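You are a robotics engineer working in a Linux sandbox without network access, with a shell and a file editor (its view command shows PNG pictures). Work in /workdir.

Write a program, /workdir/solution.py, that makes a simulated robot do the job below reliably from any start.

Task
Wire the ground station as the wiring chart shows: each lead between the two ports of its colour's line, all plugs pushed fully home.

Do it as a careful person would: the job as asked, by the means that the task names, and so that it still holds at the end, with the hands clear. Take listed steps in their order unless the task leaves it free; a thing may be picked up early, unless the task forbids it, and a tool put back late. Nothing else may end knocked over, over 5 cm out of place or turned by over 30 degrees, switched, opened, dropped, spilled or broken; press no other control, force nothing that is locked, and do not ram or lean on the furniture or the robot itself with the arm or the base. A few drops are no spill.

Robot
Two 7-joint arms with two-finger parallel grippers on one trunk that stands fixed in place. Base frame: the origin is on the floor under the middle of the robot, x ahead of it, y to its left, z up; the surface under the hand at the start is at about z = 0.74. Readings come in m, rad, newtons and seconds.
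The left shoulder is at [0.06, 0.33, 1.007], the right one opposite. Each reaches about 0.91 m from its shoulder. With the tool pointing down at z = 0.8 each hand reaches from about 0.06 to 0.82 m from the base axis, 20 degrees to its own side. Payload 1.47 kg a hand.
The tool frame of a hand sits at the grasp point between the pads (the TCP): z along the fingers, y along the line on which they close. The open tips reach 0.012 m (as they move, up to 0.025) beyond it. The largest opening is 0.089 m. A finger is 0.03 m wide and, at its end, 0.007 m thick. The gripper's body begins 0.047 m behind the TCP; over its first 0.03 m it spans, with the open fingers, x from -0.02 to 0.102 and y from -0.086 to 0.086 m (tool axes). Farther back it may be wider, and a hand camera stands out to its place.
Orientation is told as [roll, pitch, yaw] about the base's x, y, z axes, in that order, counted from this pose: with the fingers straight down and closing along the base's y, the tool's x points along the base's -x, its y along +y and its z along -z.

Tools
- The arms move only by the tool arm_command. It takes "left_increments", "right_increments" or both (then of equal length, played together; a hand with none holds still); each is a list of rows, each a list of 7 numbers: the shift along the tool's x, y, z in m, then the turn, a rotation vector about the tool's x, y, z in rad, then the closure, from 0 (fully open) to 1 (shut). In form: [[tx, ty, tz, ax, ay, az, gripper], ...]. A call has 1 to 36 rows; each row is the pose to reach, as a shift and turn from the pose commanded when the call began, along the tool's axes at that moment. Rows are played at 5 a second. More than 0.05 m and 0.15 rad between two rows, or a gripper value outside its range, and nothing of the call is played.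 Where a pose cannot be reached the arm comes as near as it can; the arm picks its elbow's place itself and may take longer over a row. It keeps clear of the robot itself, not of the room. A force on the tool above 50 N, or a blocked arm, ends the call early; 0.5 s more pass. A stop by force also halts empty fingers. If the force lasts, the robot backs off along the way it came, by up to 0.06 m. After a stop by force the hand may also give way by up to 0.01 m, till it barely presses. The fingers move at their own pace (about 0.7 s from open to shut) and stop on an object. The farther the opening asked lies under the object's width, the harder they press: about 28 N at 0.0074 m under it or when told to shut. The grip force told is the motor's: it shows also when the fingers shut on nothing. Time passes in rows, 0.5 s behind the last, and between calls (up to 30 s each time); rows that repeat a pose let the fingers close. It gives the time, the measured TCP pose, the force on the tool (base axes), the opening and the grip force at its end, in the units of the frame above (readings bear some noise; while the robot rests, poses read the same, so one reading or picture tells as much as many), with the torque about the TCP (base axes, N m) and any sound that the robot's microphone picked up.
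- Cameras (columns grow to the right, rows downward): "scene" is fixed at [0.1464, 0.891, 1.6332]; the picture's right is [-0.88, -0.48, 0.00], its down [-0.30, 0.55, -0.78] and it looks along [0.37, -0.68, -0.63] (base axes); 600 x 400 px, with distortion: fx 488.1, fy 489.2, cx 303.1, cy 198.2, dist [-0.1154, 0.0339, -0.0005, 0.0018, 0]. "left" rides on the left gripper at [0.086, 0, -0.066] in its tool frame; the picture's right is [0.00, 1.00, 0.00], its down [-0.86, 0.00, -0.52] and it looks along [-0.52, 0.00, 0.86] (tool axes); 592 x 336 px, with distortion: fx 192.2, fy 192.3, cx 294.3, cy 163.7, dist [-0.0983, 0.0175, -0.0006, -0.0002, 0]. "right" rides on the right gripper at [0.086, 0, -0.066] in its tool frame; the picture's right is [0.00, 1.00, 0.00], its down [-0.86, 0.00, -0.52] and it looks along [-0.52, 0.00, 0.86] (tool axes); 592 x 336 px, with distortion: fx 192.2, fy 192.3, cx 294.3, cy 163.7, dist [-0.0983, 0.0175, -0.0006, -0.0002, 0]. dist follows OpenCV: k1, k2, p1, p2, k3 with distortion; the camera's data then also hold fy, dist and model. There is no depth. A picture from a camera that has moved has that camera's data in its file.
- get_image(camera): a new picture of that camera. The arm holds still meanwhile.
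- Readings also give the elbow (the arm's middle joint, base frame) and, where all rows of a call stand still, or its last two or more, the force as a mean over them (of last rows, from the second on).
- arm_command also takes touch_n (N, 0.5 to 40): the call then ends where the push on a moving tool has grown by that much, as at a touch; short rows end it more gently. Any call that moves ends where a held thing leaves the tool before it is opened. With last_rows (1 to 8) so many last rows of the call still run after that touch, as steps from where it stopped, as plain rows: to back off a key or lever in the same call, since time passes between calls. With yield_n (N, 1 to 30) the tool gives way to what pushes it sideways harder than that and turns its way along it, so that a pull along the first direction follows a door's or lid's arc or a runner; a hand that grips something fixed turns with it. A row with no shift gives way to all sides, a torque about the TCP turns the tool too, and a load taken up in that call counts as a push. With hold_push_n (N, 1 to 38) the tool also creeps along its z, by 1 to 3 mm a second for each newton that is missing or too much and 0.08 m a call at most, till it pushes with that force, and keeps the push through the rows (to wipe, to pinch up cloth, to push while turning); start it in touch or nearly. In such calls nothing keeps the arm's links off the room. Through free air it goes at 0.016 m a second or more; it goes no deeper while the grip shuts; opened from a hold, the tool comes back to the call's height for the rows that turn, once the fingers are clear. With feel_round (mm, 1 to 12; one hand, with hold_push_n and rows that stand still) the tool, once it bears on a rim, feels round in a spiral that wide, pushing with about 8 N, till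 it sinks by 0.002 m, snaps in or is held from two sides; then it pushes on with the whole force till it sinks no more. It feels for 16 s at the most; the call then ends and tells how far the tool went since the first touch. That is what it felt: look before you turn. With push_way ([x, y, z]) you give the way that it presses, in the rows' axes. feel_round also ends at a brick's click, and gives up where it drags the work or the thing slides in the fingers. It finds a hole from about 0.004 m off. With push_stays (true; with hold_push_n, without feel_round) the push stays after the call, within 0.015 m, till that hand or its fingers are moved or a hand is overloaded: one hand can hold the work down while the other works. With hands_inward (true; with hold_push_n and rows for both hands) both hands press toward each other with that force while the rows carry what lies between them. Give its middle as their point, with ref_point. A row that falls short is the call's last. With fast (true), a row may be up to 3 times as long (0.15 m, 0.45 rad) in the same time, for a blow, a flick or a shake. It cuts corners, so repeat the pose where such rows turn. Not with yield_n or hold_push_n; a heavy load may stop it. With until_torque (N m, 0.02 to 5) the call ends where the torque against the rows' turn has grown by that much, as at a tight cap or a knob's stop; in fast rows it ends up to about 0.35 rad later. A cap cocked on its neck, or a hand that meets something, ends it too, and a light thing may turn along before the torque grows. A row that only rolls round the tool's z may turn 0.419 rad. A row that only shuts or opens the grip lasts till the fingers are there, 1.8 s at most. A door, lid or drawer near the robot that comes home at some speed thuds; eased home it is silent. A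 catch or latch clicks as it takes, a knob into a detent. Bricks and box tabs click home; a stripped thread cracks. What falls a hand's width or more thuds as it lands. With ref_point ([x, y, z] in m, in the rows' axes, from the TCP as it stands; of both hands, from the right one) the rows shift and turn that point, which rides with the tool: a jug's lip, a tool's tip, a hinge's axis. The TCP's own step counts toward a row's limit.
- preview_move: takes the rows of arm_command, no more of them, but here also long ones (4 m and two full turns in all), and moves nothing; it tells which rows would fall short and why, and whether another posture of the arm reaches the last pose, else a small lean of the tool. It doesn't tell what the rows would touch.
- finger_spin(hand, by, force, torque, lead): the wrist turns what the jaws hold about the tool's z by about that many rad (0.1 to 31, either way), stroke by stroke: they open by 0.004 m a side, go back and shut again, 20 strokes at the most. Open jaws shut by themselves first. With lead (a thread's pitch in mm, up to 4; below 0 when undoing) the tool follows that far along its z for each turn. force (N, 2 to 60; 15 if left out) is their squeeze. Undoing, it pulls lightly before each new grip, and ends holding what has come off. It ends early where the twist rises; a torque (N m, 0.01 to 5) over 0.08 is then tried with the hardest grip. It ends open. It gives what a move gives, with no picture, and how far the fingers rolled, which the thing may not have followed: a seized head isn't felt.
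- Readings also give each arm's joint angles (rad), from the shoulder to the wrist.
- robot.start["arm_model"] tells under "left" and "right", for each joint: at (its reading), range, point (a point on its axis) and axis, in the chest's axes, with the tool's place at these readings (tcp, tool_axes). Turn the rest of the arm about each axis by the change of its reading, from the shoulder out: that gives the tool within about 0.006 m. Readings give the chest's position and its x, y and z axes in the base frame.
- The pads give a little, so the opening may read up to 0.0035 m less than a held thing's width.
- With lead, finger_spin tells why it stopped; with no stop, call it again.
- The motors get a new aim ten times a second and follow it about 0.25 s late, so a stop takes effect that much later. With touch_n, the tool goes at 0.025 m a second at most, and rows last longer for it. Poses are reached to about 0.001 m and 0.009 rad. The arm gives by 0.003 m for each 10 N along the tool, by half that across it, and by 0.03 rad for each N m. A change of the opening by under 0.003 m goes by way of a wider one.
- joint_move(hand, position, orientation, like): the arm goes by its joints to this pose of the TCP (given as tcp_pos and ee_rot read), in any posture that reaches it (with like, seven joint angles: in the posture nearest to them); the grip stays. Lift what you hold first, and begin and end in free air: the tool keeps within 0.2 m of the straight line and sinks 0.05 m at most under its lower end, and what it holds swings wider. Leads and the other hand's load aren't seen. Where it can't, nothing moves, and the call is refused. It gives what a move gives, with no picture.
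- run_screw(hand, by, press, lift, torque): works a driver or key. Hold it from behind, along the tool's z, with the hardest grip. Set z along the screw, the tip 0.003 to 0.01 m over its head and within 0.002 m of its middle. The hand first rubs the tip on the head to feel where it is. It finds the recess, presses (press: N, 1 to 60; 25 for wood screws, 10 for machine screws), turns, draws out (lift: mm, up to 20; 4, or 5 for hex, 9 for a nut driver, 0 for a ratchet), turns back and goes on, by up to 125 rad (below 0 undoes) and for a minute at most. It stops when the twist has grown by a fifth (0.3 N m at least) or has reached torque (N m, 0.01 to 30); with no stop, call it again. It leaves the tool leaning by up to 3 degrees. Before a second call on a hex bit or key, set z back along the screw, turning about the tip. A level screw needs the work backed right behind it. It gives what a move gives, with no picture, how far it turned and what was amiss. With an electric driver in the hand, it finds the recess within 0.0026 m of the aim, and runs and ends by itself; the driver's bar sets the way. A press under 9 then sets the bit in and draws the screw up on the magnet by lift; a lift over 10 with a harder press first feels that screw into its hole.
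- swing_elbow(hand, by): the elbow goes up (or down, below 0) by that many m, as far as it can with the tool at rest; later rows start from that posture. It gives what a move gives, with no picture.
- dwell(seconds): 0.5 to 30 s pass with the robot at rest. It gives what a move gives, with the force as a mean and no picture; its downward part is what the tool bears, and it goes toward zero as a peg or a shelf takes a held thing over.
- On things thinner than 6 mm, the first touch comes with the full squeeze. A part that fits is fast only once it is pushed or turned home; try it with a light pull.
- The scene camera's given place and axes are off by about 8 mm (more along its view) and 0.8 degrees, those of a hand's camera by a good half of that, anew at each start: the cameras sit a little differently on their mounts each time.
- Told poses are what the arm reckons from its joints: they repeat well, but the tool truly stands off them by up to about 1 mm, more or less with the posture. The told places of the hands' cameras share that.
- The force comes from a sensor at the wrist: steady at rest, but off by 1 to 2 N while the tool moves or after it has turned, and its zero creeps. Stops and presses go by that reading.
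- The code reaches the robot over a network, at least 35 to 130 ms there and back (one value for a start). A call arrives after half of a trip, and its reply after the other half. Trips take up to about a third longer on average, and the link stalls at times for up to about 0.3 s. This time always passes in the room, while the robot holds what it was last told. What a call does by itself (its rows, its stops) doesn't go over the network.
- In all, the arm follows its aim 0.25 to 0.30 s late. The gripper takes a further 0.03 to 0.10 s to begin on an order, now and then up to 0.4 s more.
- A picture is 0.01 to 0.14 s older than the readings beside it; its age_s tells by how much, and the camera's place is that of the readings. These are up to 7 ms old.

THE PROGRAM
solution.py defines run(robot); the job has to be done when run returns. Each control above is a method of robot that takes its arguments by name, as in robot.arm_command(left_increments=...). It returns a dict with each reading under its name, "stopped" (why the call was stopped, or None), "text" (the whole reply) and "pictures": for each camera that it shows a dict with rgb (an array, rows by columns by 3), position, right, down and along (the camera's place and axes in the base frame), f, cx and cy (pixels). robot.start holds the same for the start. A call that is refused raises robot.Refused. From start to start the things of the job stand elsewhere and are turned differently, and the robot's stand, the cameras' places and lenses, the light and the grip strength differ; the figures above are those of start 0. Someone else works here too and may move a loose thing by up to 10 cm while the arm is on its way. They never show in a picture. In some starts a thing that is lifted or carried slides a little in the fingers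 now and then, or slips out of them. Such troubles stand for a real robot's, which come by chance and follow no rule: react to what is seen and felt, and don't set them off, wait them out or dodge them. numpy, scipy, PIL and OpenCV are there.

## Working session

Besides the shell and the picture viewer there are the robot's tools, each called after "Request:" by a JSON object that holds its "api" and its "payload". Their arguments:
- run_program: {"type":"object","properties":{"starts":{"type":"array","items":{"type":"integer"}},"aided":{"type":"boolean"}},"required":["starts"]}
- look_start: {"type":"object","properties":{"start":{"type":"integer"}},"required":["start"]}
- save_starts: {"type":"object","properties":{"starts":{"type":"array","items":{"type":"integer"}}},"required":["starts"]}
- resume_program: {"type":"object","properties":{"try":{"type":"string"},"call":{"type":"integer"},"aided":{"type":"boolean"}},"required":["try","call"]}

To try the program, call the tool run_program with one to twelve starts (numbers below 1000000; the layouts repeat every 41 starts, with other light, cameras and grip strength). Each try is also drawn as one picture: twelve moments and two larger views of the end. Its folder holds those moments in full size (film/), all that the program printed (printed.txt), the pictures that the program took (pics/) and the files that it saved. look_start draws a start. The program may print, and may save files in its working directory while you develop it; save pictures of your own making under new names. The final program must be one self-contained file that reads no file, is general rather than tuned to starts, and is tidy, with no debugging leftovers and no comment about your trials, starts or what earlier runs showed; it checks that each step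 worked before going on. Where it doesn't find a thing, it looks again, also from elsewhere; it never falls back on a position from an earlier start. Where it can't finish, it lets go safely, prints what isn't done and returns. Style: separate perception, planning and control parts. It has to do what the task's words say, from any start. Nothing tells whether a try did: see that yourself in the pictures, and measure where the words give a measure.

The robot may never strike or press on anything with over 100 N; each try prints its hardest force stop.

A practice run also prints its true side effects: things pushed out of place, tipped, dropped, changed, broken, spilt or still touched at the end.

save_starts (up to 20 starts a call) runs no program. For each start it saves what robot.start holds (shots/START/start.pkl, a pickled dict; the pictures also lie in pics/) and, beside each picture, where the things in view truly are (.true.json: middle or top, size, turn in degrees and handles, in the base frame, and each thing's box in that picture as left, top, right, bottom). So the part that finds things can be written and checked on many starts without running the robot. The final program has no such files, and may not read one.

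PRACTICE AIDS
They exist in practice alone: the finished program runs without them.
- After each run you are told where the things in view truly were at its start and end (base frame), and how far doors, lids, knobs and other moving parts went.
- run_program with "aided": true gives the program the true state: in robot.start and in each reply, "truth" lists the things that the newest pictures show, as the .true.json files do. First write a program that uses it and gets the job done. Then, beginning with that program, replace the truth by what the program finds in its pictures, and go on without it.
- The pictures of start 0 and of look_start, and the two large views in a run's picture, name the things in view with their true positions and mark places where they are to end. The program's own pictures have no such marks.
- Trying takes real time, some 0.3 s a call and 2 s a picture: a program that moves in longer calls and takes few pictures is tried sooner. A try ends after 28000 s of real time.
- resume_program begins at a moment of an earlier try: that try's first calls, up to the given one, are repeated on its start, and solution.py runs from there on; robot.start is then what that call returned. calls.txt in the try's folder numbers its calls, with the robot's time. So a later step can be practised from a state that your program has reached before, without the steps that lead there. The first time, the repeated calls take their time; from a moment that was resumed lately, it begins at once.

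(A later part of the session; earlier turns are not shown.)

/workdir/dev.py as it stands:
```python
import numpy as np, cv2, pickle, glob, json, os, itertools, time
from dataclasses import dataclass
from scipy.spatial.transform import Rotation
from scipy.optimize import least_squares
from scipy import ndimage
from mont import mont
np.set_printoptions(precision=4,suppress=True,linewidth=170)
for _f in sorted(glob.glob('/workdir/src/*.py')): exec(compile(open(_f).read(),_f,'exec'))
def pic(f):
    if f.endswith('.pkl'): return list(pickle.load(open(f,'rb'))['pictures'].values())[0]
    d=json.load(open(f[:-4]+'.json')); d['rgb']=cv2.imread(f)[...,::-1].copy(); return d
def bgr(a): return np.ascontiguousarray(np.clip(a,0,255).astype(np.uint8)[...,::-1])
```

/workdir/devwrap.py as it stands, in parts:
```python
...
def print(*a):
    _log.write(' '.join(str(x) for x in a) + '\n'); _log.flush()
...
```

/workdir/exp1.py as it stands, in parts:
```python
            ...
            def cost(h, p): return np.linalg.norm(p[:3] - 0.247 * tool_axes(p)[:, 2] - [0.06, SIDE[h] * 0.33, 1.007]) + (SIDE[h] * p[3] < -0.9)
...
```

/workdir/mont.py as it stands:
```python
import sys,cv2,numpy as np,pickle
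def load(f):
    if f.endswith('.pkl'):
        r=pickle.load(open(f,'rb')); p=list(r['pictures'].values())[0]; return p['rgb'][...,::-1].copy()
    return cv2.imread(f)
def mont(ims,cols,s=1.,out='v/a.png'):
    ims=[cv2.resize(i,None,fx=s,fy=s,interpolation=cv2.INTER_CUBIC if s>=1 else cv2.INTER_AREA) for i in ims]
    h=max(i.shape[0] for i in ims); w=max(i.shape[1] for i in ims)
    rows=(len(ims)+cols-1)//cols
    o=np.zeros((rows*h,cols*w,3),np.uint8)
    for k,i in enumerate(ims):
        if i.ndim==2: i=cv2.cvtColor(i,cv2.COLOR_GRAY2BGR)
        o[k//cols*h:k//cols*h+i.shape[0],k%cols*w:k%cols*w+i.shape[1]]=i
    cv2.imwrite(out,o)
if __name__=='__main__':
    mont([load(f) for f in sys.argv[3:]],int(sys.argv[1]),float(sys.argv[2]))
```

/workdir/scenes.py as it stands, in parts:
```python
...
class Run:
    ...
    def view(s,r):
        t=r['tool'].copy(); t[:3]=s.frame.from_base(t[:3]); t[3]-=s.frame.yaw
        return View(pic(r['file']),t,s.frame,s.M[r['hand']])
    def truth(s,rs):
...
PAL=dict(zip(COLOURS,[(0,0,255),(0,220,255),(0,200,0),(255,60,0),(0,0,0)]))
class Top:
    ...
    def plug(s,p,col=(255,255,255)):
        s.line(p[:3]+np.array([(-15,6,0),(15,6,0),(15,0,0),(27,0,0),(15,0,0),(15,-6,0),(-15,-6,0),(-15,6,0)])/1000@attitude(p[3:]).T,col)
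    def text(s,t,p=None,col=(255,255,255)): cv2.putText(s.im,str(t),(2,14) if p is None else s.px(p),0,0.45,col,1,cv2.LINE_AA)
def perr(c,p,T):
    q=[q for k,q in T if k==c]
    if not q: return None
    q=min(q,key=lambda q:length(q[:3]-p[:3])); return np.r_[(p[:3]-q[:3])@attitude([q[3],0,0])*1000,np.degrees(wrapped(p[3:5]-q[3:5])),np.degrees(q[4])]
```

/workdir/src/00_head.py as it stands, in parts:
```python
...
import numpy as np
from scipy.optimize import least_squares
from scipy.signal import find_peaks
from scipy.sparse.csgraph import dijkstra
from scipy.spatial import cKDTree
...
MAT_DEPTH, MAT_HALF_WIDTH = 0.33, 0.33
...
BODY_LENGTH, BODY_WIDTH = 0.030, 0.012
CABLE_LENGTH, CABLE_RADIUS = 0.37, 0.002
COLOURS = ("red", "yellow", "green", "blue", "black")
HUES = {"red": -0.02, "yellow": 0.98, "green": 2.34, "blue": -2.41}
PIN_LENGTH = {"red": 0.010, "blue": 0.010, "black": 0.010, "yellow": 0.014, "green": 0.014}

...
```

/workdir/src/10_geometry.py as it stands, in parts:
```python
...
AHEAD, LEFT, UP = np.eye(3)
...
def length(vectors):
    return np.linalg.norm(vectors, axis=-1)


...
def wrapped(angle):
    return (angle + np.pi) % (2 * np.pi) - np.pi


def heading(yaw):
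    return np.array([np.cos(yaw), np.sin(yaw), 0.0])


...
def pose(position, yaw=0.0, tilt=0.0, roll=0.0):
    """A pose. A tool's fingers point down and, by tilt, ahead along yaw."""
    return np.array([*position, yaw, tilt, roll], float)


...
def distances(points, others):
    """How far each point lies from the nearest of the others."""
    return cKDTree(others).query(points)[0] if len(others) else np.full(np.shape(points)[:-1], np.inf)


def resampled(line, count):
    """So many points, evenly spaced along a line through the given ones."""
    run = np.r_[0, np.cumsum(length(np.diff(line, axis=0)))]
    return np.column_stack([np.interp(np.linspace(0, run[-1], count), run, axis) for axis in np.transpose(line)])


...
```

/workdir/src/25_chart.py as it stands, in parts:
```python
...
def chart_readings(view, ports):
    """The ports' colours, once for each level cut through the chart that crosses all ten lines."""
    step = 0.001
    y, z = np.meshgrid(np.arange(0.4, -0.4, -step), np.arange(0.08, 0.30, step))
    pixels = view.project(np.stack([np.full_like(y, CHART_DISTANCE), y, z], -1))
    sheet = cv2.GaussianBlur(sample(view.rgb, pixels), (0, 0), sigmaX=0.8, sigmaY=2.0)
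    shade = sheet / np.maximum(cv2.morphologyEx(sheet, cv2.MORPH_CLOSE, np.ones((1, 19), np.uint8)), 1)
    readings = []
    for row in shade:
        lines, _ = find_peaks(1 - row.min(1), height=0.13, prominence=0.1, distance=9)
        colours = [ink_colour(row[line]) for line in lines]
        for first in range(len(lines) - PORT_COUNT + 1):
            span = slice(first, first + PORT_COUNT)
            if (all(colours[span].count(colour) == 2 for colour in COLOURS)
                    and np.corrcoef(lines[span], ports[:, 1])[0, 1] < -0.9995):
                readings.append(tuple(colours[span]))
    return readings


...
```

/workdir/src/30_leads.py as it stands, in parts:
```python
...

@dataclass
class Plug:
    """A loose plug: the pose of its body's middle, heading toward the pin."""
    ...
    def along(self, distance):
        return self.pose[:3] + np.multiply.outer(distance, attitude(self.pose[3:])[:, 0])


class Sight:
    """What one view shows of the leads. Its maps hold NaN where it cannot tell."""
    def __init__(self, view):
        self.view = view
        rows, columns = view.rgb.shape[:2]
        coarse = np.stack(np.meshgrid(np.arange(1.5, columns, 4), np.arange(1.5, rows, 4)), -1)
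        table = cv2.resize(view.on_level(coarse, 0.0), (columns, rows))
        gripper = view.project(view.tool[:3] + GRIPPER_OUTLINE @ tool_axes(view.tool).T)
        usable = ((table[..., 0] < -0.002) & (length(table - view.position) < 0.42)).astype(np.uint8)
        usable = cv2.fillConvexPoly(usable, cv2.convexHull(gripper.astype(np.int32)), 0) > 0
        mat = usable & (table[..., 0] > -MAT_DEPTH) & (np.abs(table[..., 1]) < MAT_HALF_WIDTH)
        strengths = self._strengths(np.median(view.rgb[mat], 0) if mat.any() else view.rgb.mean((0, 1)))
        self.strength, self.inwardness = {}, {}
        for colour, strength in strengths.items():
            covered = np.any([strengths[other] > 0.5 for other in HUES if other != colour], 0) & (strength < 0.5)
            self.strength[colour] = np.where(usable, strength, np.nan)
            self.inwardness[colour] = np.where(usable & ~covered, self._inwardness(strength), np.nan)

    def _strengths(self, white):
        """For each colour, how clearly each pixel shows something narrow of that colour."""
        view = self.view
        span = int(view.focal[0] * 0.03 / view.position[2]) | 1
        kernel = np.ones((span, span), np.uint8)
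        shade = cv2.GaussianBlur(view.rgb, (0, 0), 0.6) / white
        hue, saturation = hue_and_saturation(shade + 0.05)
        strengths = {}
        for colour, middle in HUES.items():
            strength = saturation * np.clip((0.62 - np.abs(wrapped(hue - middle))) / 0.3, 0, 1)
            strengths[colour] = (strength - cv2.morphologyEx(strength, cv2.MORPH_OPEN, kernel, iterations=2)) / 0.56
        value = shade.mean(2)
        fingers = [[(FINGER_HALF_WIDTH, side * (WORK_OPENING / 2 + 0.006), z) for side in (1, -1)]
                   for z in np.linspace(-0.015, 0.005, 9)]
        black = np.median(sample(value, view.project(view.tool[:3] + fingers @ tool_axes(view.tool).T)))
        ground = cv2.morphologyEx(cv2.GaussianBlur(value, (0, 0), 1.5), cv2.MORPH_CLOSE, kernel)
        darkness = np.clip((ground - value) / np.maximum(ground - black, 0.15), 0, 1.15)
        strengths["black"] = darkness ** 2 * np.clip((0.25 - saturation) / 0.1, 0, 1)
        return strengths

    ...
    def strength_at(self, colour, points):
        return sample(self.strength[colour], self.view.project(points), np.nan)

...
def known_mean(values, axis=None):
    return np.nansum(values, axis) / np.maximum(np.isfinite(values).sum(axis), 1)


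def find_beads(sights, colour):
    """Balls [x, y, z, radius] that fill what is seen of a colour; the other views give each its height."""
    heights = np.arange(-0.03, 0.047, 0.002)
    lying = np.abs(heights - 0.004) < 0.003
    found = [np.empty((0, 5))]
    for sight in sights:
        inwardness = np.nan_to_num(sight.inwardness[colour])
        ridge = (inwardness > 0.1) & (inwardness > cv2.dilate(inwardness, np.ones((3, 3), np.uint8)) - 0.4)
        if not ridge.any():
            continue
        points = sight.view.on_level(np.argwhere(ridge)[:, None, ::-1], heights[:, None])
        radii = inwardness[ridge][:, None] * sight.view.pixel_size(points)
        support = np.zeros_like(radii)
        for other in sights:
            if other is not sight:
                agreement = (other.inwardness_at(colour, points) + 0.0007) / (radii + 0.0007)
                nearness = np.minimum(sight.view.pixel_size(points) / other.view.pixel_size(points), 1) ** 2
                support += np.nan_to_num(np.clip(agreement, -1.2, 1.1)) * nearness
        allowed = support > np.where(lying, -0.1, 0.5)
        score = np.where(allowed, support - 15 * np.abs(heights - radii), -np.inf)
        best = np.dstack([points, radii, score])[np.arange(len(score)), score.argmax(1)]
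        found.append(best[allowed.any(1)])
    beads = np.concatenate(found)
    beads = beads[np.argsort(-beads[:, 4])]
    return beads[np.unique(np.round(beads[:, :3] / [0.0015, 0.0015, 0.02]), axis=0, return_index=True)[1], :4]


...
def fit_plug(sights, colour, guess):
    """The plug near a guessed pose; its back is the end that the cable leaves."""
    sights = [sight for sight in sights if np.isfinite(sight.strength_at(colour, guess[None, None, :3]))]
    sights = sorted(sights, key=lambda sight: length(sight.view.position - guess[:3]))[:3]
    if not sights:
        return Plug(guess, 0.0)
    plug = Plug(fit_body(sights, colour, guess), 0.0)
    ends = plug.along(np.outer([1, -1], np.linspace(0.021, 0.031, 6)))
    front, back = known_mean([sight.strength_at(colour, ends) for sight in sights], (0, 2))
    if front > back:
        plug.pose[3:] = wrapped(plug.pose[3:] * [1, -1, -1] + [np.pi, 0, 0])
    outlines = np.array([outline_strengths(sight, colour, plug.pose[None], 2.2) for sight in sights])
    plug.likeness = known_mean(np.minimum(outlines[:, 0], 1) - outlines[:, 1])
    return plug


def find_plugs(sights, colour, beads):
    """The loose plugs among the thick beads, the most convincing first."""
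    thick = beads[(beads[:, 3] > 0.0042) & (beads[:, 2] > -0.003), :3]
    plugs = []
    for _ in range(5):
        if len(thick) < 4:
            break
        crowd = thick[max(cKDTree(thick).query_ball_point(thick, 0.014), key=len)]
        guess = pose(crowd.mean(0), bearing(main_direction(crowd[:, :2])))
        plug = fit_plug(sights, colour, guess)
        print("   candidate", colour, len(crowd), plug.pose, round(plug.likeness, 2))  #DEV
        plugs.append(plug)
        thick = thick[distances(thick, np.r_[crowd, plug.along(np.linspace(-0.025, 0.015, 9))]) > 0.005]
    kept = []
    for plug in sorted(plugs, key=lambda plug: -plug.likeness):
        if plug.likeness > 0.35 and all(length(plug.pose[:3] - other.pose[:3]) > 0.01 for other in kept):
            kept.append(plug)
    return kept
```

View /workdir/v/a.png

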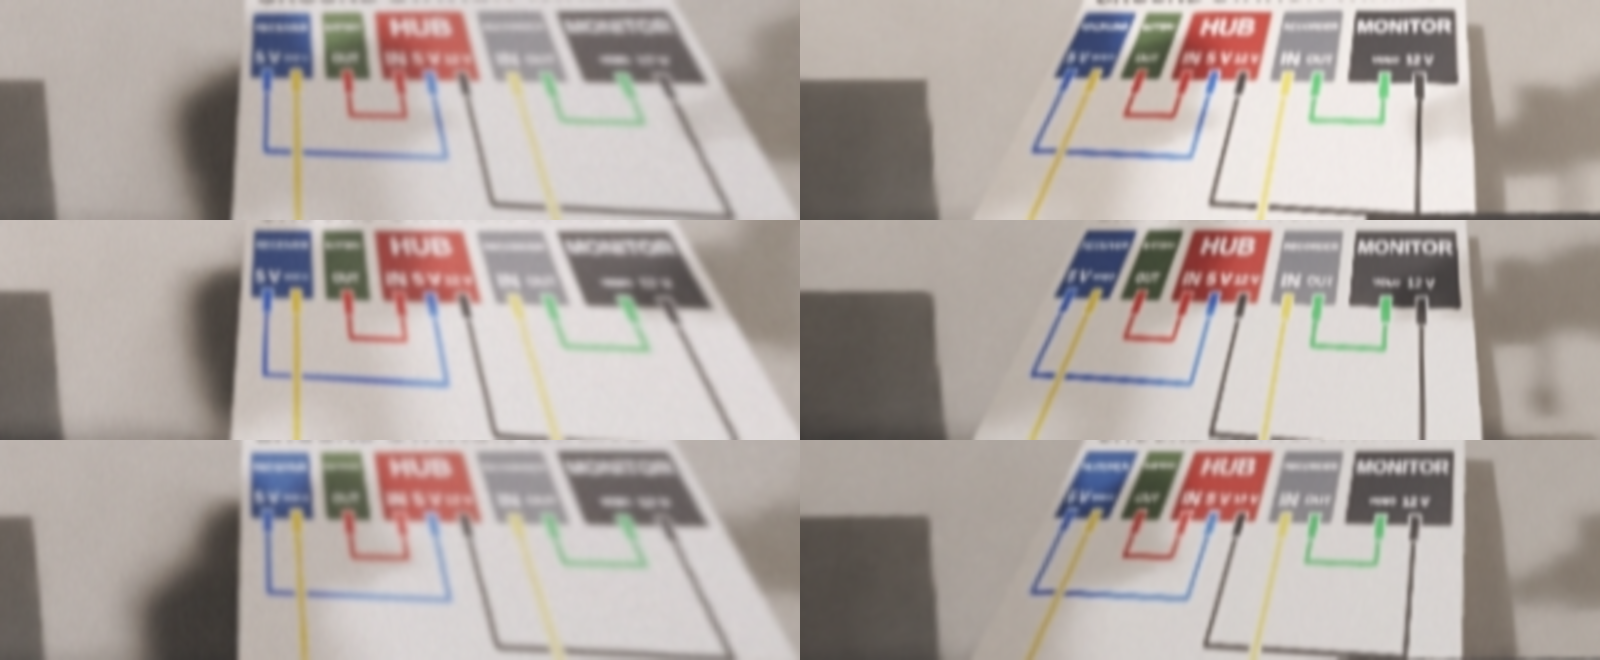

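```bash
cd /workdir && python3 - <<'E'
s=open('src/25_chart.py').read()
s=s.replace('''            if (all(colours[span].count(colour) == 2 for colour in COLOURS)
                    and np.corrcoef(lines[span], ports[:, 1])[0, 1] < -0.9995):
''','''            misfit = np.polyval(np.polyfit(lines[span], ports[:, 1], 2), lines[span]) - ports[:, 1]
            if np.abs(misfit).max() < 0.005 and all(colours[span].count(colour) == 2 for colour in COLOURS):
''').replace("height=0.13, prominence=0.1,","height=0.11, prominence=0.09,")
open('src/25_chart.py','w').write(s)
E
cat > t7.py <<'E'
from scenes import *
for s in (0,1,2,3,4,5,6,7,8,9,11,12):
    r=Run(f'012_start{s}'); print(s,[list(Counter(chart_readings(r.view(x),r.ports)).values()) for x in r.R[12:-8]])
E
python3 t7.py
python3 - <<'E'
s=open('/workdir/src/30_leads.py').read()
s=s.replace('''        crowd = thick[max(cKDTree(thick).query_ball_point(thick, 0.014), key=len)]
''','''        crowd = thick[max(cKDTree(thick).query_ball_point(thick, 0.014),
                          key=lambda near: (on_mat(thick[near[0]], 0.02), len(near)))]
''').replace('''        plug = fit_plug(sights, colour, guess)
        print''','''        plug = fit_plug(sights, colour, guess)
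        plug.likeness -= 0.15 * (not on_mat(plug.pose, 0.02))
        print''').replace('''        mat = usable & (table[..., 0] > -MAT_DEPTH) & (np.abs(table[..., 1]) < MAT_HALF_WIDTH)
''','''        mat = usable & on_mat(table)
''').replace('''@dataclass
class Plug:''','''def on_mat(points, margin=0.0):
    return (points[..., 0] > -MAT_DEPTH - margin) & (np.abs(points[..., 1]) < MAT_HALF_WIDTH + margin)


@dataclass
class Plug:''').replace('''    beads = beads[np.argsort(-beads[:, 4])]
''','''    beads = beads[on_mat(beads, 0.11) & (beads[:, 3] < 0.011)]
    beads = beads[np.argsort(-beads[:, 4])]
''').replace('''    for _ in range(5):
        if len(thick) < 4:
            break
        crowd = thick[max(cKDTree(thick).query_ball_point(thick, 0.014),
                          key=lambda near: (on_mat(thick[near[0]], 0.02), len(near)))]
''','''    for _ in range(5):
        crowds = [thick[near] for near in cKDTree(thick).query_ball_point(thick, 0.014) if len(near) >= 4]
        if not crowds:
            break
        crowd = max(crowds, key=lambda crowd: len(crowd) * (1 if on_mat(crowd[0], 0.02) else 0.1))
''')
open('/workdir/src/30_leads.py','w').write(s)
E
cat > t8.py <<'E'
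from scenes import *
import dev
np.set_printoptions(precision=2)
dev.print=lambda *a:None
for s in (0,1,2,3,4,5,6,7,8,9,11,12):
    r=Run(f'012_start{s}'); S=[Sight(r.view(x)) for x in r.R[-8:]]; T=r.truth(r.R[-8:]); o=str(s)
    for c in COLOURS:
        P=[Plug(p,1) for k,p in T if k==c]
        def prof(d):
            pts=np.array([p.along(x)+np.outer(np.linspace(-.006,.006,13),heading(p.pose[3]+np.pi/2)) for p in P for x in d])
            v=np.array([np.max(x.strength_at(c,pts),1) for x in S]); return np.nanpercentile(v,[10,50,90])
        o+=f' {c[:3]} {prof([-.005,0,.005])[1]:.2f} {prof([-.04,-.05,-.06,-.07])}'
    print(o)
E
python3 t8.py
```

```text
0 [[33], [32]]
1 [[32], [32]]
2 [[31], [31]]
3 [[33], [32]]
4 [[32], [31]]
5 [[33], [32]]
6 [[32], [33], [31], [29], [29], [31]]
7 [[34], [32]]
8 [[33], [33]]
9 [[32], [32]]
11 [[32], [32]]
12 [[34], [32]]
0 red 1.17 [0.83 0.94 1.01] yel 1.22 [0.82 0.86 0.9 ] gre 0.98 [0.61 0.67 0.71] blu 1.08 [0.69 0.83 0.85] bla 1.32 [1.1  1.32 1.32]
1 red 1.15 [0.6  0.91 1.01] yel 1.20 [0.74 0.84 0.99] gre 0.96 [0.54 0.58 0.74] blu 1.05 [0.74 0.8  0.91] bla 1.32 [0.02 0.8  1.31]
2 red 1.16 [0.86 0.95 1.  ] yel 1.20 [0.79 0.9  0.95] gre 1.01 [0.64 0.73 0.75] blu 1.04 [0.79 0.91 0.95] bla 1.13 [0.95 1.03 1.32]
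3 red 1.18 [0.82 0.94 1.02] yel 1.20 [0.74 0.8  0.99] gre 1.00 [0.39 0.73 0.78] blu 1.14 [0.76 0.95 0.97] bla 1.06 [0.74 0.92 1.12]
4 red 1.18 [0.79 0.91 1.02] yel 1.21 [0.77 0.79 0.88] gre 1.00 [0.67 0.69 0.73] blu 1.07 [0.72 0.75 0.86] bla 1.32 [0.69 1.12 1.25]
5 red 1.16 [0.85 0.93 0.98] yel 1.19 [0.28 0.89 0.92] gre 0.98 [0.59 0.65 0.81] blu 1.03 [0.67 0.82 0.92] bla 1.32 [0.66 1.32 1.32]
6 red 1.16 [0.8  0.86 0.92] yel 1.22 [0.68 0.89 0.94] gre 0.98 [0.43 0.62 0.67] blu 1.10 [0.71 0.84 0.86] bla 1.32 [0.79 1.32 1.32]
7 red 1.16 [0.83 0.86 0.89] yel 1.23 [0.66 0.83 0.85] gre 0.99 [0.49 0.68 0.72] blu 1.10 [0.77 0.82 0.89] bla 1.30 [0.92 1.01 1.3 ]
8 red 1.20 [0.84 0.93 0.99] yel 1.23 [0.72 0.88 0.93] gre 0.94 [0.45 0.66 0.7 ] blu 1.07 [0.74 0.93 0.97] bla 1.08 [0.84 0.92 1.3 ]
9 red 1.20 [0.86 0.9  0.95] yel 1.27 [0.75 0.92 0.99] gre 0.98 [0.51 0.61 0.7 ] blu 1.08 [0.77 0.91 0.96] bla 1.29 [0.7  0.94 1.32]
11 red 1.19 [0.81 0.93 1.02] yel 1.23 [0.69 0.86 0.95] gre 1.01 [0.56 0.7  0.72] blu 1.10 [0.85 0.91 0.96] bla 1.32 [0.75 0.99 1.18]
12 red 1.16 [0.89 0.95 0.99] yel 1.19 [0.73 0.86 0.88] gre 0.99 [0.51 0.75 0.79] blu 1.13 [0.75 0.9  0.93] bla 1.08 [0.76 0.99 1.31]
```

```bash
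cd /workdir && python3 - <<'E'
s=open('src/00_head.py').read()
s=s.replace('''PIN_LENGTH = {''','''SATURATIONS = {"red": 0.56, "yellow": 0.57, "green": 0.47, "blue": 0.52}
PIN_LENGTH = {''').replace('''from scipy.optimize''','''from scipy.ndimage import gaussian_filter1d
from scipy.optimize''').replace('from scipy.sparse.csgraph import dijkstra','from scipy.sparse import coo_matrix\nfrom scipy.sparse.csgraph import connected_components, dijkstra')
open('src/00_head.py','w').write(s)
s=open('src/30_leads.py').read()
s=s.replace('''            strength = saturation * np.clip((0.62 - np.abs(wrapped(hue - middle))) / 0.3, 0, 1)
            strengths[colour] = (strength - cv2.morphologyEx(strength, cv2.MORPH_OPEN, kernel, iterations=2)) / 0.56
''','''            strength = saturation / SATURATIONS[colour] * np.clip((0.62 - np.abs(wrapped(hue - middle))) / 0.3, 0, 1)
            strengths[colour] = strength - cv2.morphologyEx(strength, cv2.MORPH_OPEN, kernel, iterations=2)
''')
open('src/30_leads.py','w').write(s)
s=open('src/10_geometry.py').read()
s=s.replace('''def resampled(line, count):
    """So many points, evenly spaced along a line through the given ones."""
    run = np.r_[0, np.cumsum(length(np.diff(line, axis=0)))]
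''','''def run_along(line):
    return np.r_[0, np.cumsum(length(np.diff(line, axis=0)))]


def resampled(line, count):
    """So many points, evenly spaced along a line through the given ones."""
    run = run_along(line)
''')
open('src/10_geometry.py','w').write(s)
E
cat > src/35_cables.py <<'E'
# ============================================================================ perception: whole leads

CELL = 0.002
LINE_POINTS = 121


@dataclass
class Lead:
    """A lead as it lies. Its line runs from the seated ends, if any, to the loose plugs in their order."""
    colour: str
    ports: np.ndarray
    seated: list
    plugs: list
    line: np.ndarray
    beneath: set = field(default_factory=set)

    @property
    def complete(self):
        return len(self.seated) + len(self.plugs) == 2

    def balls(self, but=None):
        """Balls [x, y, z, radius] that fill the lead, but for one of its plugs and the cable next to that."""
        spine = np.linspace(-0.015, 0.02, 8)
        bodies = [plug.along(spine) for plug in self.plugs + [seated_plug(self.ports[end]) for end in self.seated]
                  if but is None or length(plug.pose[:3] - but.pose[:3]) > 0.01]
        line = self.line if but is None else self.line[distances(self.line, but.along(spine - 0.005)) > 0.008]
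        return np.concatenate([np.c_[line, np.full(len(line), CABLE_RADIUS)]]
                              + [np.c_[body, np.full(len(body), BODY_WIDTH / 2)] for body in bodies])


def seated_plug(port):
    return Plug(pose(port - BODY_LENGTH / 2 * AHEAD), 1.0)


class CableMap:
    """The table from above, as cells that are cheap to pass where one lead's beads lie."""

    def __init__(self, beads, other_beads):
        self.corner, self.shape = np.array([-0.45, -0.45]), (226, 451)
        self.beads = beads
        hidden = self._distance(other_beads) < 0.005
        self.cost = np.minimum(1 + (self._distance(beads) / 0.0012) ** 2, np.where(hidden, 10, 40))

    def _cells(self, points):
        return np.ravel_multi_index(np.round((points[..., :2] - self.corner) / CELL).astype(int).T, self.shape, "clip")

    def _distance(self, points):
        empty = np.ones(self.shape, np.uint8)
        empty.flat[self._cells(points)] = 0
        return cv2.distanceTransform(empty, cv2.DIST_L2, 5).ravel() * CELL

    def _spread(self, sources):
        width = self.shape[1]
        cells = np.arange(len(self.cost) - width - 1)
        neighbours = cells + np.array([[1], [width], [width - 1], [width + 1]])
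        weights = (self.cost[cells] + self.cost[neighbours]) * np.sqrt([[1], [1], [2], [2]])
        graph = coo_matrix((weights.ravel(), (np.tile(cells, 4), neighbours.ravel())), shape=(len(self.cost),) * 2)
        return dijkstra(graph, False, self._cells(np.array(sources)), return_predecessors=True, min_only=True)

    def farthest(self, sources):
        """The bead that lies farthest along the cable from all sources."""
        pairs = cKDTree(self.beads[:, :2]).query_pairs(0.014, output_type="ndarray")
        _, piece = connected_components(coo_matrix((np.ones(len(pairs)), pairs.T), shape=(len(self.beads),) * 2), False)
        beads = self.beads[piece == np.bincount(piece, on_mat(self.beads) + 0.01).argmax(), :3]
        return beads[self._spread(sources or beads[:1])[0][self._cells(beads)].argmax()]

    def route(self, start, goal):
        """The cheapest way between two places; a later route avoids it."""
        before, cells = self._spread([goal])[1], [self._cells(start)]
        while before[cells[-1]] >= 0:
            cells.append(before[cells[-1]])
        way = np.transpose(np.unravel_index(cells, self.shape)) * CELL + self.corner
        self.cost = np.maximum(self.cost, 8 * (self._distance(way) < 0.004))
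        return way


def trace_cable(beads, other_beads, ends):
    """The middle line of a cable, of which up to two ends are known."""
    chart = CableMap(beads, other_beads)
    while len(ends) < 2:
        ends = ends + [chart.farthest(ends)]
    way = chart.route(*ends)
    if run_along(way)[-1] < 0.8 * CABLE_LENGTH:
        chart = CableMap(beads, other_beads)
        loop = chart.farthest(ends)
        way = np.r_[chart.route(ends[0], loop), chart.route(loop, ends[1])]
    way = resampled(way, LINE_POINTS)
    nearest = cKDTree(beads[:, :2]).query(way, 7)[1]
    return gaussian_filter1d(np.c_[way, np.median(beads[nearest, 2], 1)], 1.2, axis=0, mode="nearest")


def shows_seated(sights, colour, port):
    """How clearly the colour shows where the tail of a plug in this port would be."""
    tail = port + np.array([[(x, y, 0) for y in (-0.002, 0, 0.002)] for x in np.linspace(-0.042, -0.032, 4)])
    strengths = np.array([sight.strength_at(colour, tail) for sight in sights]).max(2)
    return known_mean(np.minimum(strengths, 1)) if np.isfinite(strengths).any() else 0.5


def find_leads(sights, wiring, seated):
    """The leads that can be seen; seated tells for each colour the ends that were plugged in."""
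    beads = {colour: find_beads(sights, colour) for colour in COLOURS}
    coloured = np.concatenate([beads[colour] for colour in HUES])
    if len(coloured):
        gap, nearest = cKDTree(coloured[:, :2]).query(beads["black"][:, :2])
        beads["black"] = beads["black"][gap > coloured[nearest, 3] + np.where(beads["black"][:, 3] < 0.0013, 0.005, 0)]
    leads = []
    for colour, ports in wiring.items():
        if len(beads[colour]) < 20:
            continue
        plugs = find_plugs(sights, colour, beads[colour])
        plugs = [plug for plug in plugs if all(length(plug.pose[:3] - ports[end] + 0.02 * AHEAD) > 0.018
                                               for end in seated[colour])]
        evidence = {end: 0.3 + shows_seated(sights, colour, ports[end]) for end in seated[colour]}
        print("   evidence", colour, evidence, [round(plug.likeness, 2) for plug in plugs])  #DEV
        least = sorted([0, 0, *evidence.values(), *(plug.likeness for plug in plugs)])[-2]
        ends = [end for end in sorted(evidence) if evidence[end] >= least]
        plugs = [plug for plug in plugs if plug.likeness >= least]
        tails = [plug.along(-0.02) for plug in [seated_plug(ports[end]) for end in ends] + plugs]
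        others = np.concatenate([beads[other] for other in COLOURS if other != colour])
        leads.append(Lead(colour, ports, ends, plugs, trace_cable(beads[colour], others, tails)))
    return leads
E
cat > t6.py <<'E'
from scenes import *
import dev
np.set_printoptions(precision=1)
dev.print=lambda *a:None
ims=[]; out={}
WI=np.array('blue yellow red red blue black yellow green green black'.split())
for s in map(int,sys.argv[1:]):
    old=s in (10,14,16)
    r=Run(f'01{0 if old else 2}_start{s}'); R=r.R[12:20] if old else r.R[-8:]; t=time.time(); S=[Sight(r.view(x)) for x in R]; T=r.truth(R)
    L=find_leads(S,{c:r.ports[WI==c] for c in COLOURS},{c:[] for c in COLOURS}); t=time.time()-t
    a=Top(res=0.0017); a.text(s); ims.append(a.im)
    for l in L:
        a.line(l.line,PAL[l.colour])
        for p in l.plugs: a.plug(p.pose,PAL[l.colour])
    print(s,f'{t:.1f}s',*[f'{l.colour[:3]} {run_along(l.line)[-1]:.3f} {len(l.plugs)} {min(p.likeness for p in l.plugs):.2f} {np.abs([perr(l.colour,p.pose,T) for p in l.plugs]).max(0)[:5]}' for l in L])
    pickle.dump((r.frame.origin,r.frame.yaw,r.ports,[(l.colour,l.ports,l.seated,[(p.pose,p.likeness) for p in l.plugs],l.line,l.beneath) for l in L]),open(f'v/leads{s}.pkl','wb'))
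mont(ims,4)
E
python3 t6.py 0 1 2 3 4 5 6 7 8 9 10 11 12 14 16
```

```text
0 2.2s red 0.384 2 0.82 [0.1 1.8 0.9 0.8 0.4] yel 0.389 2 0.80 [0.6 1.3 1.2 0.2 0.1] gre 0.382 2 0.81 [2.2 1.3 2.2 1.7 0.8] blu 0.389 2 0.79 [0.1 0.7 0.7 2.1 0.1] bla 0.389 2 0.64 [0.6 0.8 0.8 1.2 0.4]
1 2.7s red 0.386 2 0.76 [0.1 0.8 0.8 0.7 0.4] yel 0.386 2 0.71 [0.4 0.6 0.5 0.6 0. ] gre 0.388 2 0.63 [0.7 0.5 0.9 2.5 1.1] blu 0.386 2 0.74 [0.5 0.5 0.5 1.  0.1] bla 0.387 2 0.58 [0.9 1.3 1.6 2.7 0.1]
2 2.3s red 0.386 2 0.82 [0.6 0.4 0.4 1.6 0.6] yel 0.389 2 0.78 [0.8 0.5 0.3 1.2 0.5] gre 0.387 2 0.79 [1.4 0.7 1.2 1.4 0.4] blu 0.388 2 0.81 [0.2 0.7 0.3 1.8 0.3] bla 0.385 2 0.71 [0.4 1.  1.2 0.9 0. ]
3 2.2s red 0.387 2 0.81 [0.4 0.4 0.1 0.9 0.2] yel 0.387 2 0.72 [0.3 0.1 0.1 0.7 0.9] gre 0.386 2 0.76 [0.8 0.1 1.4 1.6 1.8] blu 0.386 2 0.82 [0.8 0.4 0.7 0.9 1.6] bla 0.385 2 0.66 [0.4 0.6 1.4 2.2 0. ]
4 2.5s red 0.385 2 0.72 [0.3 0.6 0.3 1.6 0.1] yel 0.389 2 0.75 [0.5 0.5 0.2 0.5 0.1] gre 0.385 2 0.81 [0.6 0.5 0.1 0.6 0.2] blu 0.388 2 0.73 [0.8 0.6 0.2 0.6 0.1] bla 0.385 2 0.70 [0.9 1.2 2.5 1.9 0.1]
5 2.4s red 0.387 2 0.76 [1.6 0.4 0.2 0.2 0.2] yel 0.387 2 0.77 [1.9 0.2 0.5 0.9 0.4] gre 0.393 2 0.78 [2.4 0.4 0.9 0.8 0.3] blu 0.386 2 0.76 [1.3 0.8 0.8 2.8 1.2] bla 1.478 2 0.51 [250.8 374.7   2.3 114.7   0.2]
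6 2.1s red 0.384 2 0.64 [0.8 1.1 0.7 1.4 0.3] yel 0.387 2 0.72 [0.7 0.2 0.8 1.1 0.1] gre 0.384 2 0.74 [2.  0.6 0.8 2.2 1.3] blu 0.388 2 0.83 [0.3 0.4 0.5 2.2 1.5] bla 0.700 2 0.61 [ 83.5 433.4   2.3  94.6   1. ]
7 2.3s red 0.385 2 0.79 [0.4 0.6 0.5 1.6 0.3] yel 0.385 2 0.74 [0.7 0.3 0.6 1.4 0.2] gre 0.389 2 0.77 [1.  0.8 0.4 0.9 0.2] blu 0.387 2 0.82 [0.7 0.5 0.6 1.4 0.1] bla 0.393 2 0.68 [1.2 1.8 2.1 0.7 0. ]
8 2.2s red 0.386 2 0.82 [0.3 0.1 0.4 0.2 0.7] yel 0.386 2 0.76 [1.  0.6 0.8 0.6 0.9] gre 0.386 2 0.69 [0.5 0.1 0.3 1.4 0.1] blu 0.388 2 0.72 [1.4 0.3 1.1 1.3 2.2] bla 0.386 2 0.69 [0.4 1.1 1.6 2.7 0.1]
9 2.4s red 0.386 2 0.81 [0.4 0.3 0.3 0.7 0.1] yel 0.387 2 0.75 [0.3 0.5 0.4 0.3 0.7] gre 0.385 2 0.70 [0.2 0.1 0.2 1.8 0.2] blu 0.388 2 0.79 [0.9 0.8 0.3 1.1 0.3] bla 0.447 2 0.63 [0.1 1.1 2.6 3.  0.2]
10 2.6s red 0.384 2 0.80 [0.7 0.6 0.4 0.6 0.2] yel 0.388 2 0.73 [0.1 1.  0.3 0.9 0.3] gre 0.385 2 0.77 [1.7 1.  0.4 2.6 0.2] blu 0.388 2 0.59 [0.8 0.9 0.5 2.7 0.2] bla 0.385 2 0.68 [0.6 1.9 2.1 2.4 0.1]
11 2.5s red 0.385 2 0.71 [1.4 0.8 1.1 0.9 1.4] yel 0.378 2 0.78 [0.6 0.5 0.4 1.5 0.2] gre 0.385 2 0.77 [0.4 0.7 0.7 3.  4. ] blu 0.386 2 0.80 [0.6 1.  0.5 1.2 0.5] bla 0.384 2 0.70 [1.7 0.6 0.8 2.  0.1]
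12 2.5s red 0.386 2 0.80 [0.2 0.4 0.3 0.7 0. ] yel 0.386 2 0.74 [0.7 0.7 0.9 0.9 0.2] gre 0.389 2 0.78 [0.9 0.7 0.5 1.9 0.7] blu 0.388 2 0.84 [0.5 0.8 0.3 0.4 0.2] bla 0.388 2 0.72 [0.3 0.8 1.1 2.7 0.2]
14 2.5s red 0.387 2 0.82 [0.9 0.2 0.6 1.5 0.3] yel 0.386 2 0.71 [0.6 0.4 1.  1.1 2.7] gre 0.384 2 0.72 [1.5 0.8 0.9 3.5 2. ] blu 0.386 2 0.82 [0.5 0.4 0.3 2.1 0.9] bla 0.387 2 0.62 [0.2 0.4 0.4 2.2 1.3]
16 2.6s red 0.385 2 0.73 [0.2 0.4 0.1 0.4 0.6] yel 0.386 2 0.80 [0.3 0.3 0.1 0.9 0.1] gre 0.386 2 0.68 [0.2 0.9 0.4 1.4 0.1] blu 0.387 2 0.77 [0.3 0.4 0.5 2.6 0.1] bla 0.728 2 0.57 [ 75.3 368.8   2.3  82.4   0.9]
```

View /workdir/v/a.png

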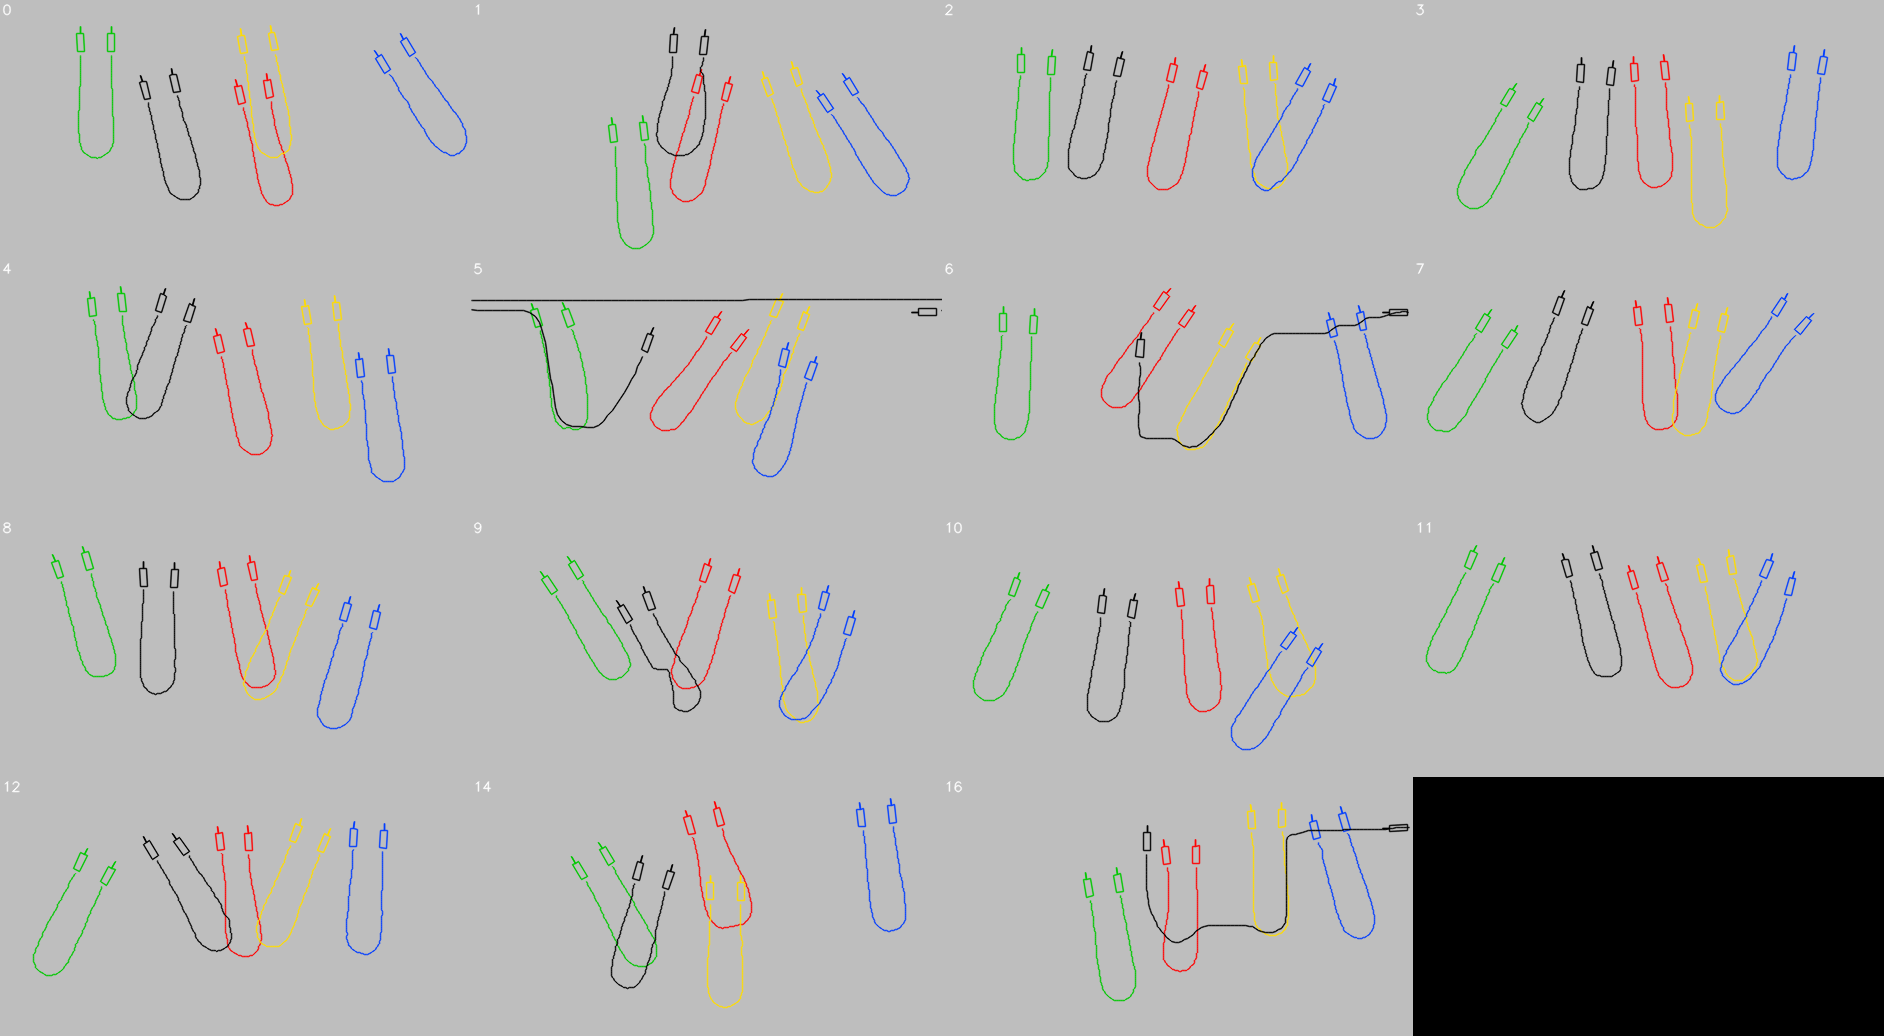

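```bash
cd /workdir && cat > t7.py <<'E'
from scenes import *
ims=[]
for s,k in ((9,2),(9,4),(5,0),(3,6)):
    r=Run(f'012_start{s}'); S=[Sight(r.view(x)) for x in r.R[-8:]]; x=S[k]
    a=Top(res=0.00135); a.beads(find_beads(S,'black'),'black')
    ims+=[bgr(x.view.rgb),bgr(np.nan_to_num(x.strength['black'],nan=0.2)[...,None]*[200,200,200]),a.im]
mont(ims,3)
E
python3 t7.py
```

```text
(no output)
```

View /workdir/v/a.png

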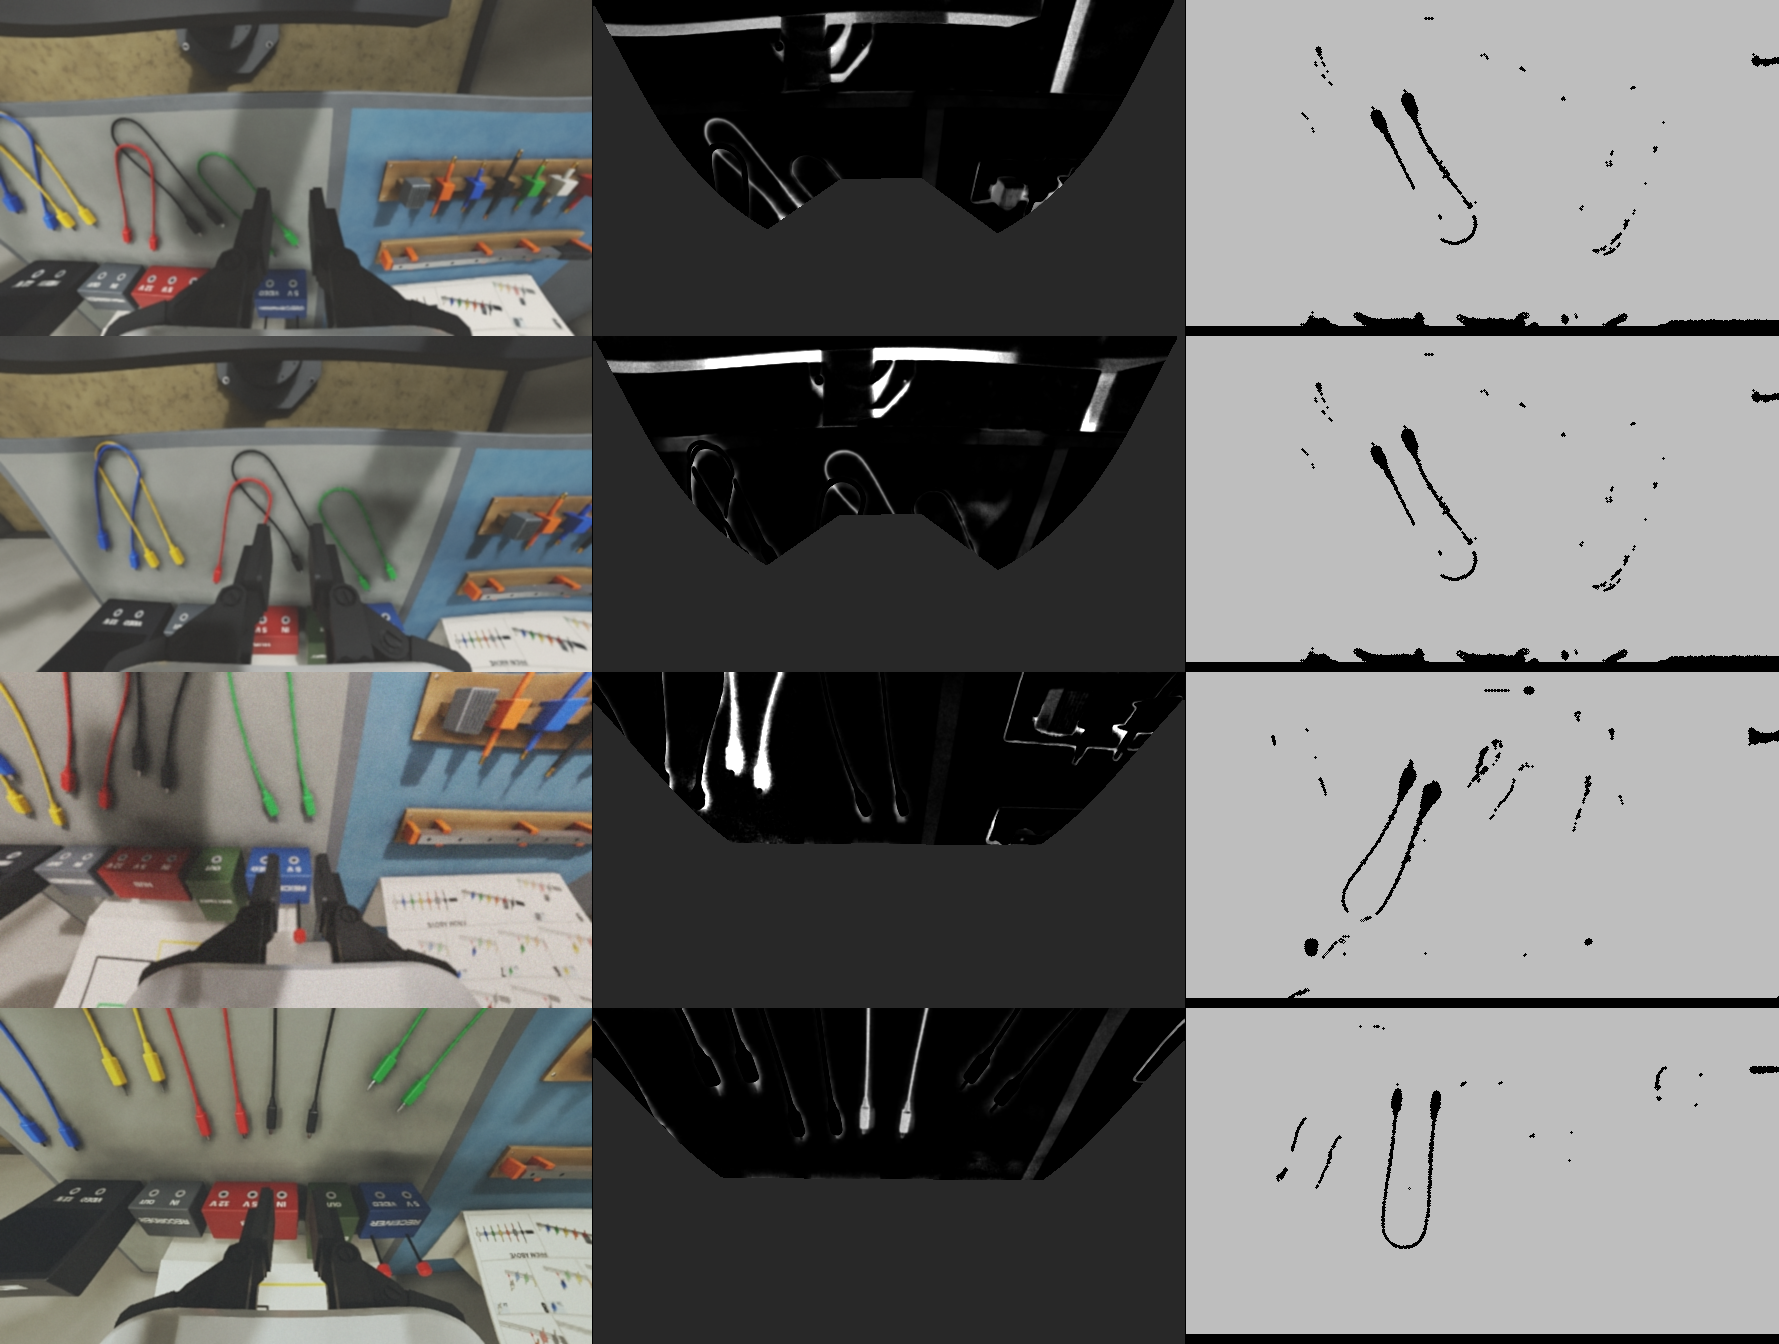

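```bash
cd /workdir && python3 - <<'E'
s=open('src/30_leads.py').read()
s=s.replace('''        darkness = np.clip((ground - value) / np.maximum(ground - black, 0.15), 0, 1.15)
        strengths["black"] = darkness ** 2 * np.clip((0.25 - saturation) / 0.1, 0, 1)
''','''        darkness = (ground - value).clip(0) / np.maximum(ground - black, 0.15)
        darkness *= np.sqrt(np.clip((0.25 - saturation) / 0.1, 0, 1))
        around = np.ones((11, 11), np.uint8)
        faintest = 0.8 + 0.3 * cv2.dilate(np.max(list(strengths.values()), 0) * 2, around).clip(0, 1)
        darkest = cv2.dilate(cv2.GaussianBlur(darkness, (0, 0), 0.8), around)
        strengths["black"] = 1.1 * (darkness / np.maximum(darkest, faintest)) ** 2
''').replace('''    beads = beads[np.argsort(-beads[:, 4])]
    return beads[np.unique(np.round(beads[:, :3] / [0.0015, 0.0015, 0.02]), axis=0, return_index=True)[1], :4]
''','''    beads = beads[np.argsort(-beads[:, 4])]
    beads = beads[np.unique(np.round(beads[:, :3] / [0.0015, 0.0015, 0.02]), axis=0, return_index=True)[1], :4]
    piece = pieces(beads)
    return beads[np.bincount(piece, on_mat(beads))[piece] >= 4]
''').replace('''def find_beads(''','''def pieces(beads):
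    """For each bead, the number of the unbroken piece that it belongs to."""
    tree = cKDTree(beads[:, :2])
    return connected_components(tree.sparse_distance_matrix(tree, 0.014), directed=False)[1]


def find_beads(''').replace('''    plug.likeness = known_mean(np.minimum(outlines[:, 0], 1) - outlines[:, 1])
''','''    plug.likeness = known_mean(np.minimum(outlines[:, 0], 1) - outlines[:, 1]) - 0.4 * max(0.4 - abs(front - back), 0)
''')
open('src/30_leads.py','w').write(s)
s=open('src/35_cables.py').read()
s=s.replace('''        pairs = cKDTree(self.beads[:, :2]).query_pairs(0.014, output_type="ndarray")
        _, piece = connected_components(coo_matrix((np.ones(len(pairs)), pairs.T), shape=(len(self.beads),) * 2), False)
        beads = self.beads[piece == np.bincount(piece, on_mat(self.beads) + 0.01).argmax(), :3]
''','''        piece = pieces(self.beads)
        beads = self.beads[piece == np.bincount(piece, on_mat(self.beads)).argmax(), :3]
''').replace('''np.where(hidden, 10, 40))
''','''np.where(hidden, 10, 40))
        self.cost[::self.shape[1]] = 1e6
''')
open('src/35_cables.py','w').write(s)
s=open('t6.py').read()
s=s.replace("for l in L])\n    pickle","for l in L if l.colour=='black' or abs(run_along(l.line)[-1]-.386)>.01])\n    pickle").replace("    for l in L:\n        a.line","    a.beads(find_beads(S,'black'),'black'); a.im=a.im//3+127\n    for l in L:\n        a.line").replace("ims.append(a.im)","ims.append(a)").replace("mont(ims,4)","mont([a.im for a in ims],4)")
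open('t6.py','w').write(s)
E
python3 t6.py 0 1 2 3 4 5 6 7 8 9 10 11 12 14 16
```

```text
0 3.2s bla 0.389 2 0.66 [1.1 1.1 0.2 3.9 0.1]
1 3.0s bla 0.387 2 0.47 [0.8 1.3 1.1 1.7 0. ]
2 2.5s bla 0.385 2 0.68 [0.7 0.9 0.7 1.6 0.1]
3 2.5s bla 0.386 2 0.67 [0.4 0.7 1.6 2.6 0.1]
4 2.7s bla 0.385 2 0.65 [0.2 0.9 1.6 3.5 0. ]
5 2.7s bla 0.384 2 0.54 [2.3 1.9 0.9 0.8 0.1]
6 2.4s bla 0.391 2 0.58 [1.9 2.  1.4 5.6 0.9]
7 2.5s bla 0.384 2 0.60 [1.8 2.2 0.7 2.4 0.1]
8 2.5s bla 0.387 2 0.68 [0.7 1.1 1.4 2.9 0.1]
9 2.7s bla 0.385 2 0.62 [0.6 1.3 2.4 4.1 0.1]
10 2.5s bla 0.386 2 0.62 [1.1 1.8 1.8 2.6 0.1]
11 2.5s bla 0.384 2 0.64 [1.6 0.7 0.7 1.8 0.1]
12 2.5s bla 0.387 2 0.71 [0.2 1.  0.9 3.4 0.2]
14 2.7s bla 0.387 2 0.64 [0.2 0.4 0.2 1.2 1. ]
16 2.6s bla 0.169 2 0.36 [1.4 1.6 1.1 7.4 0.1]
```

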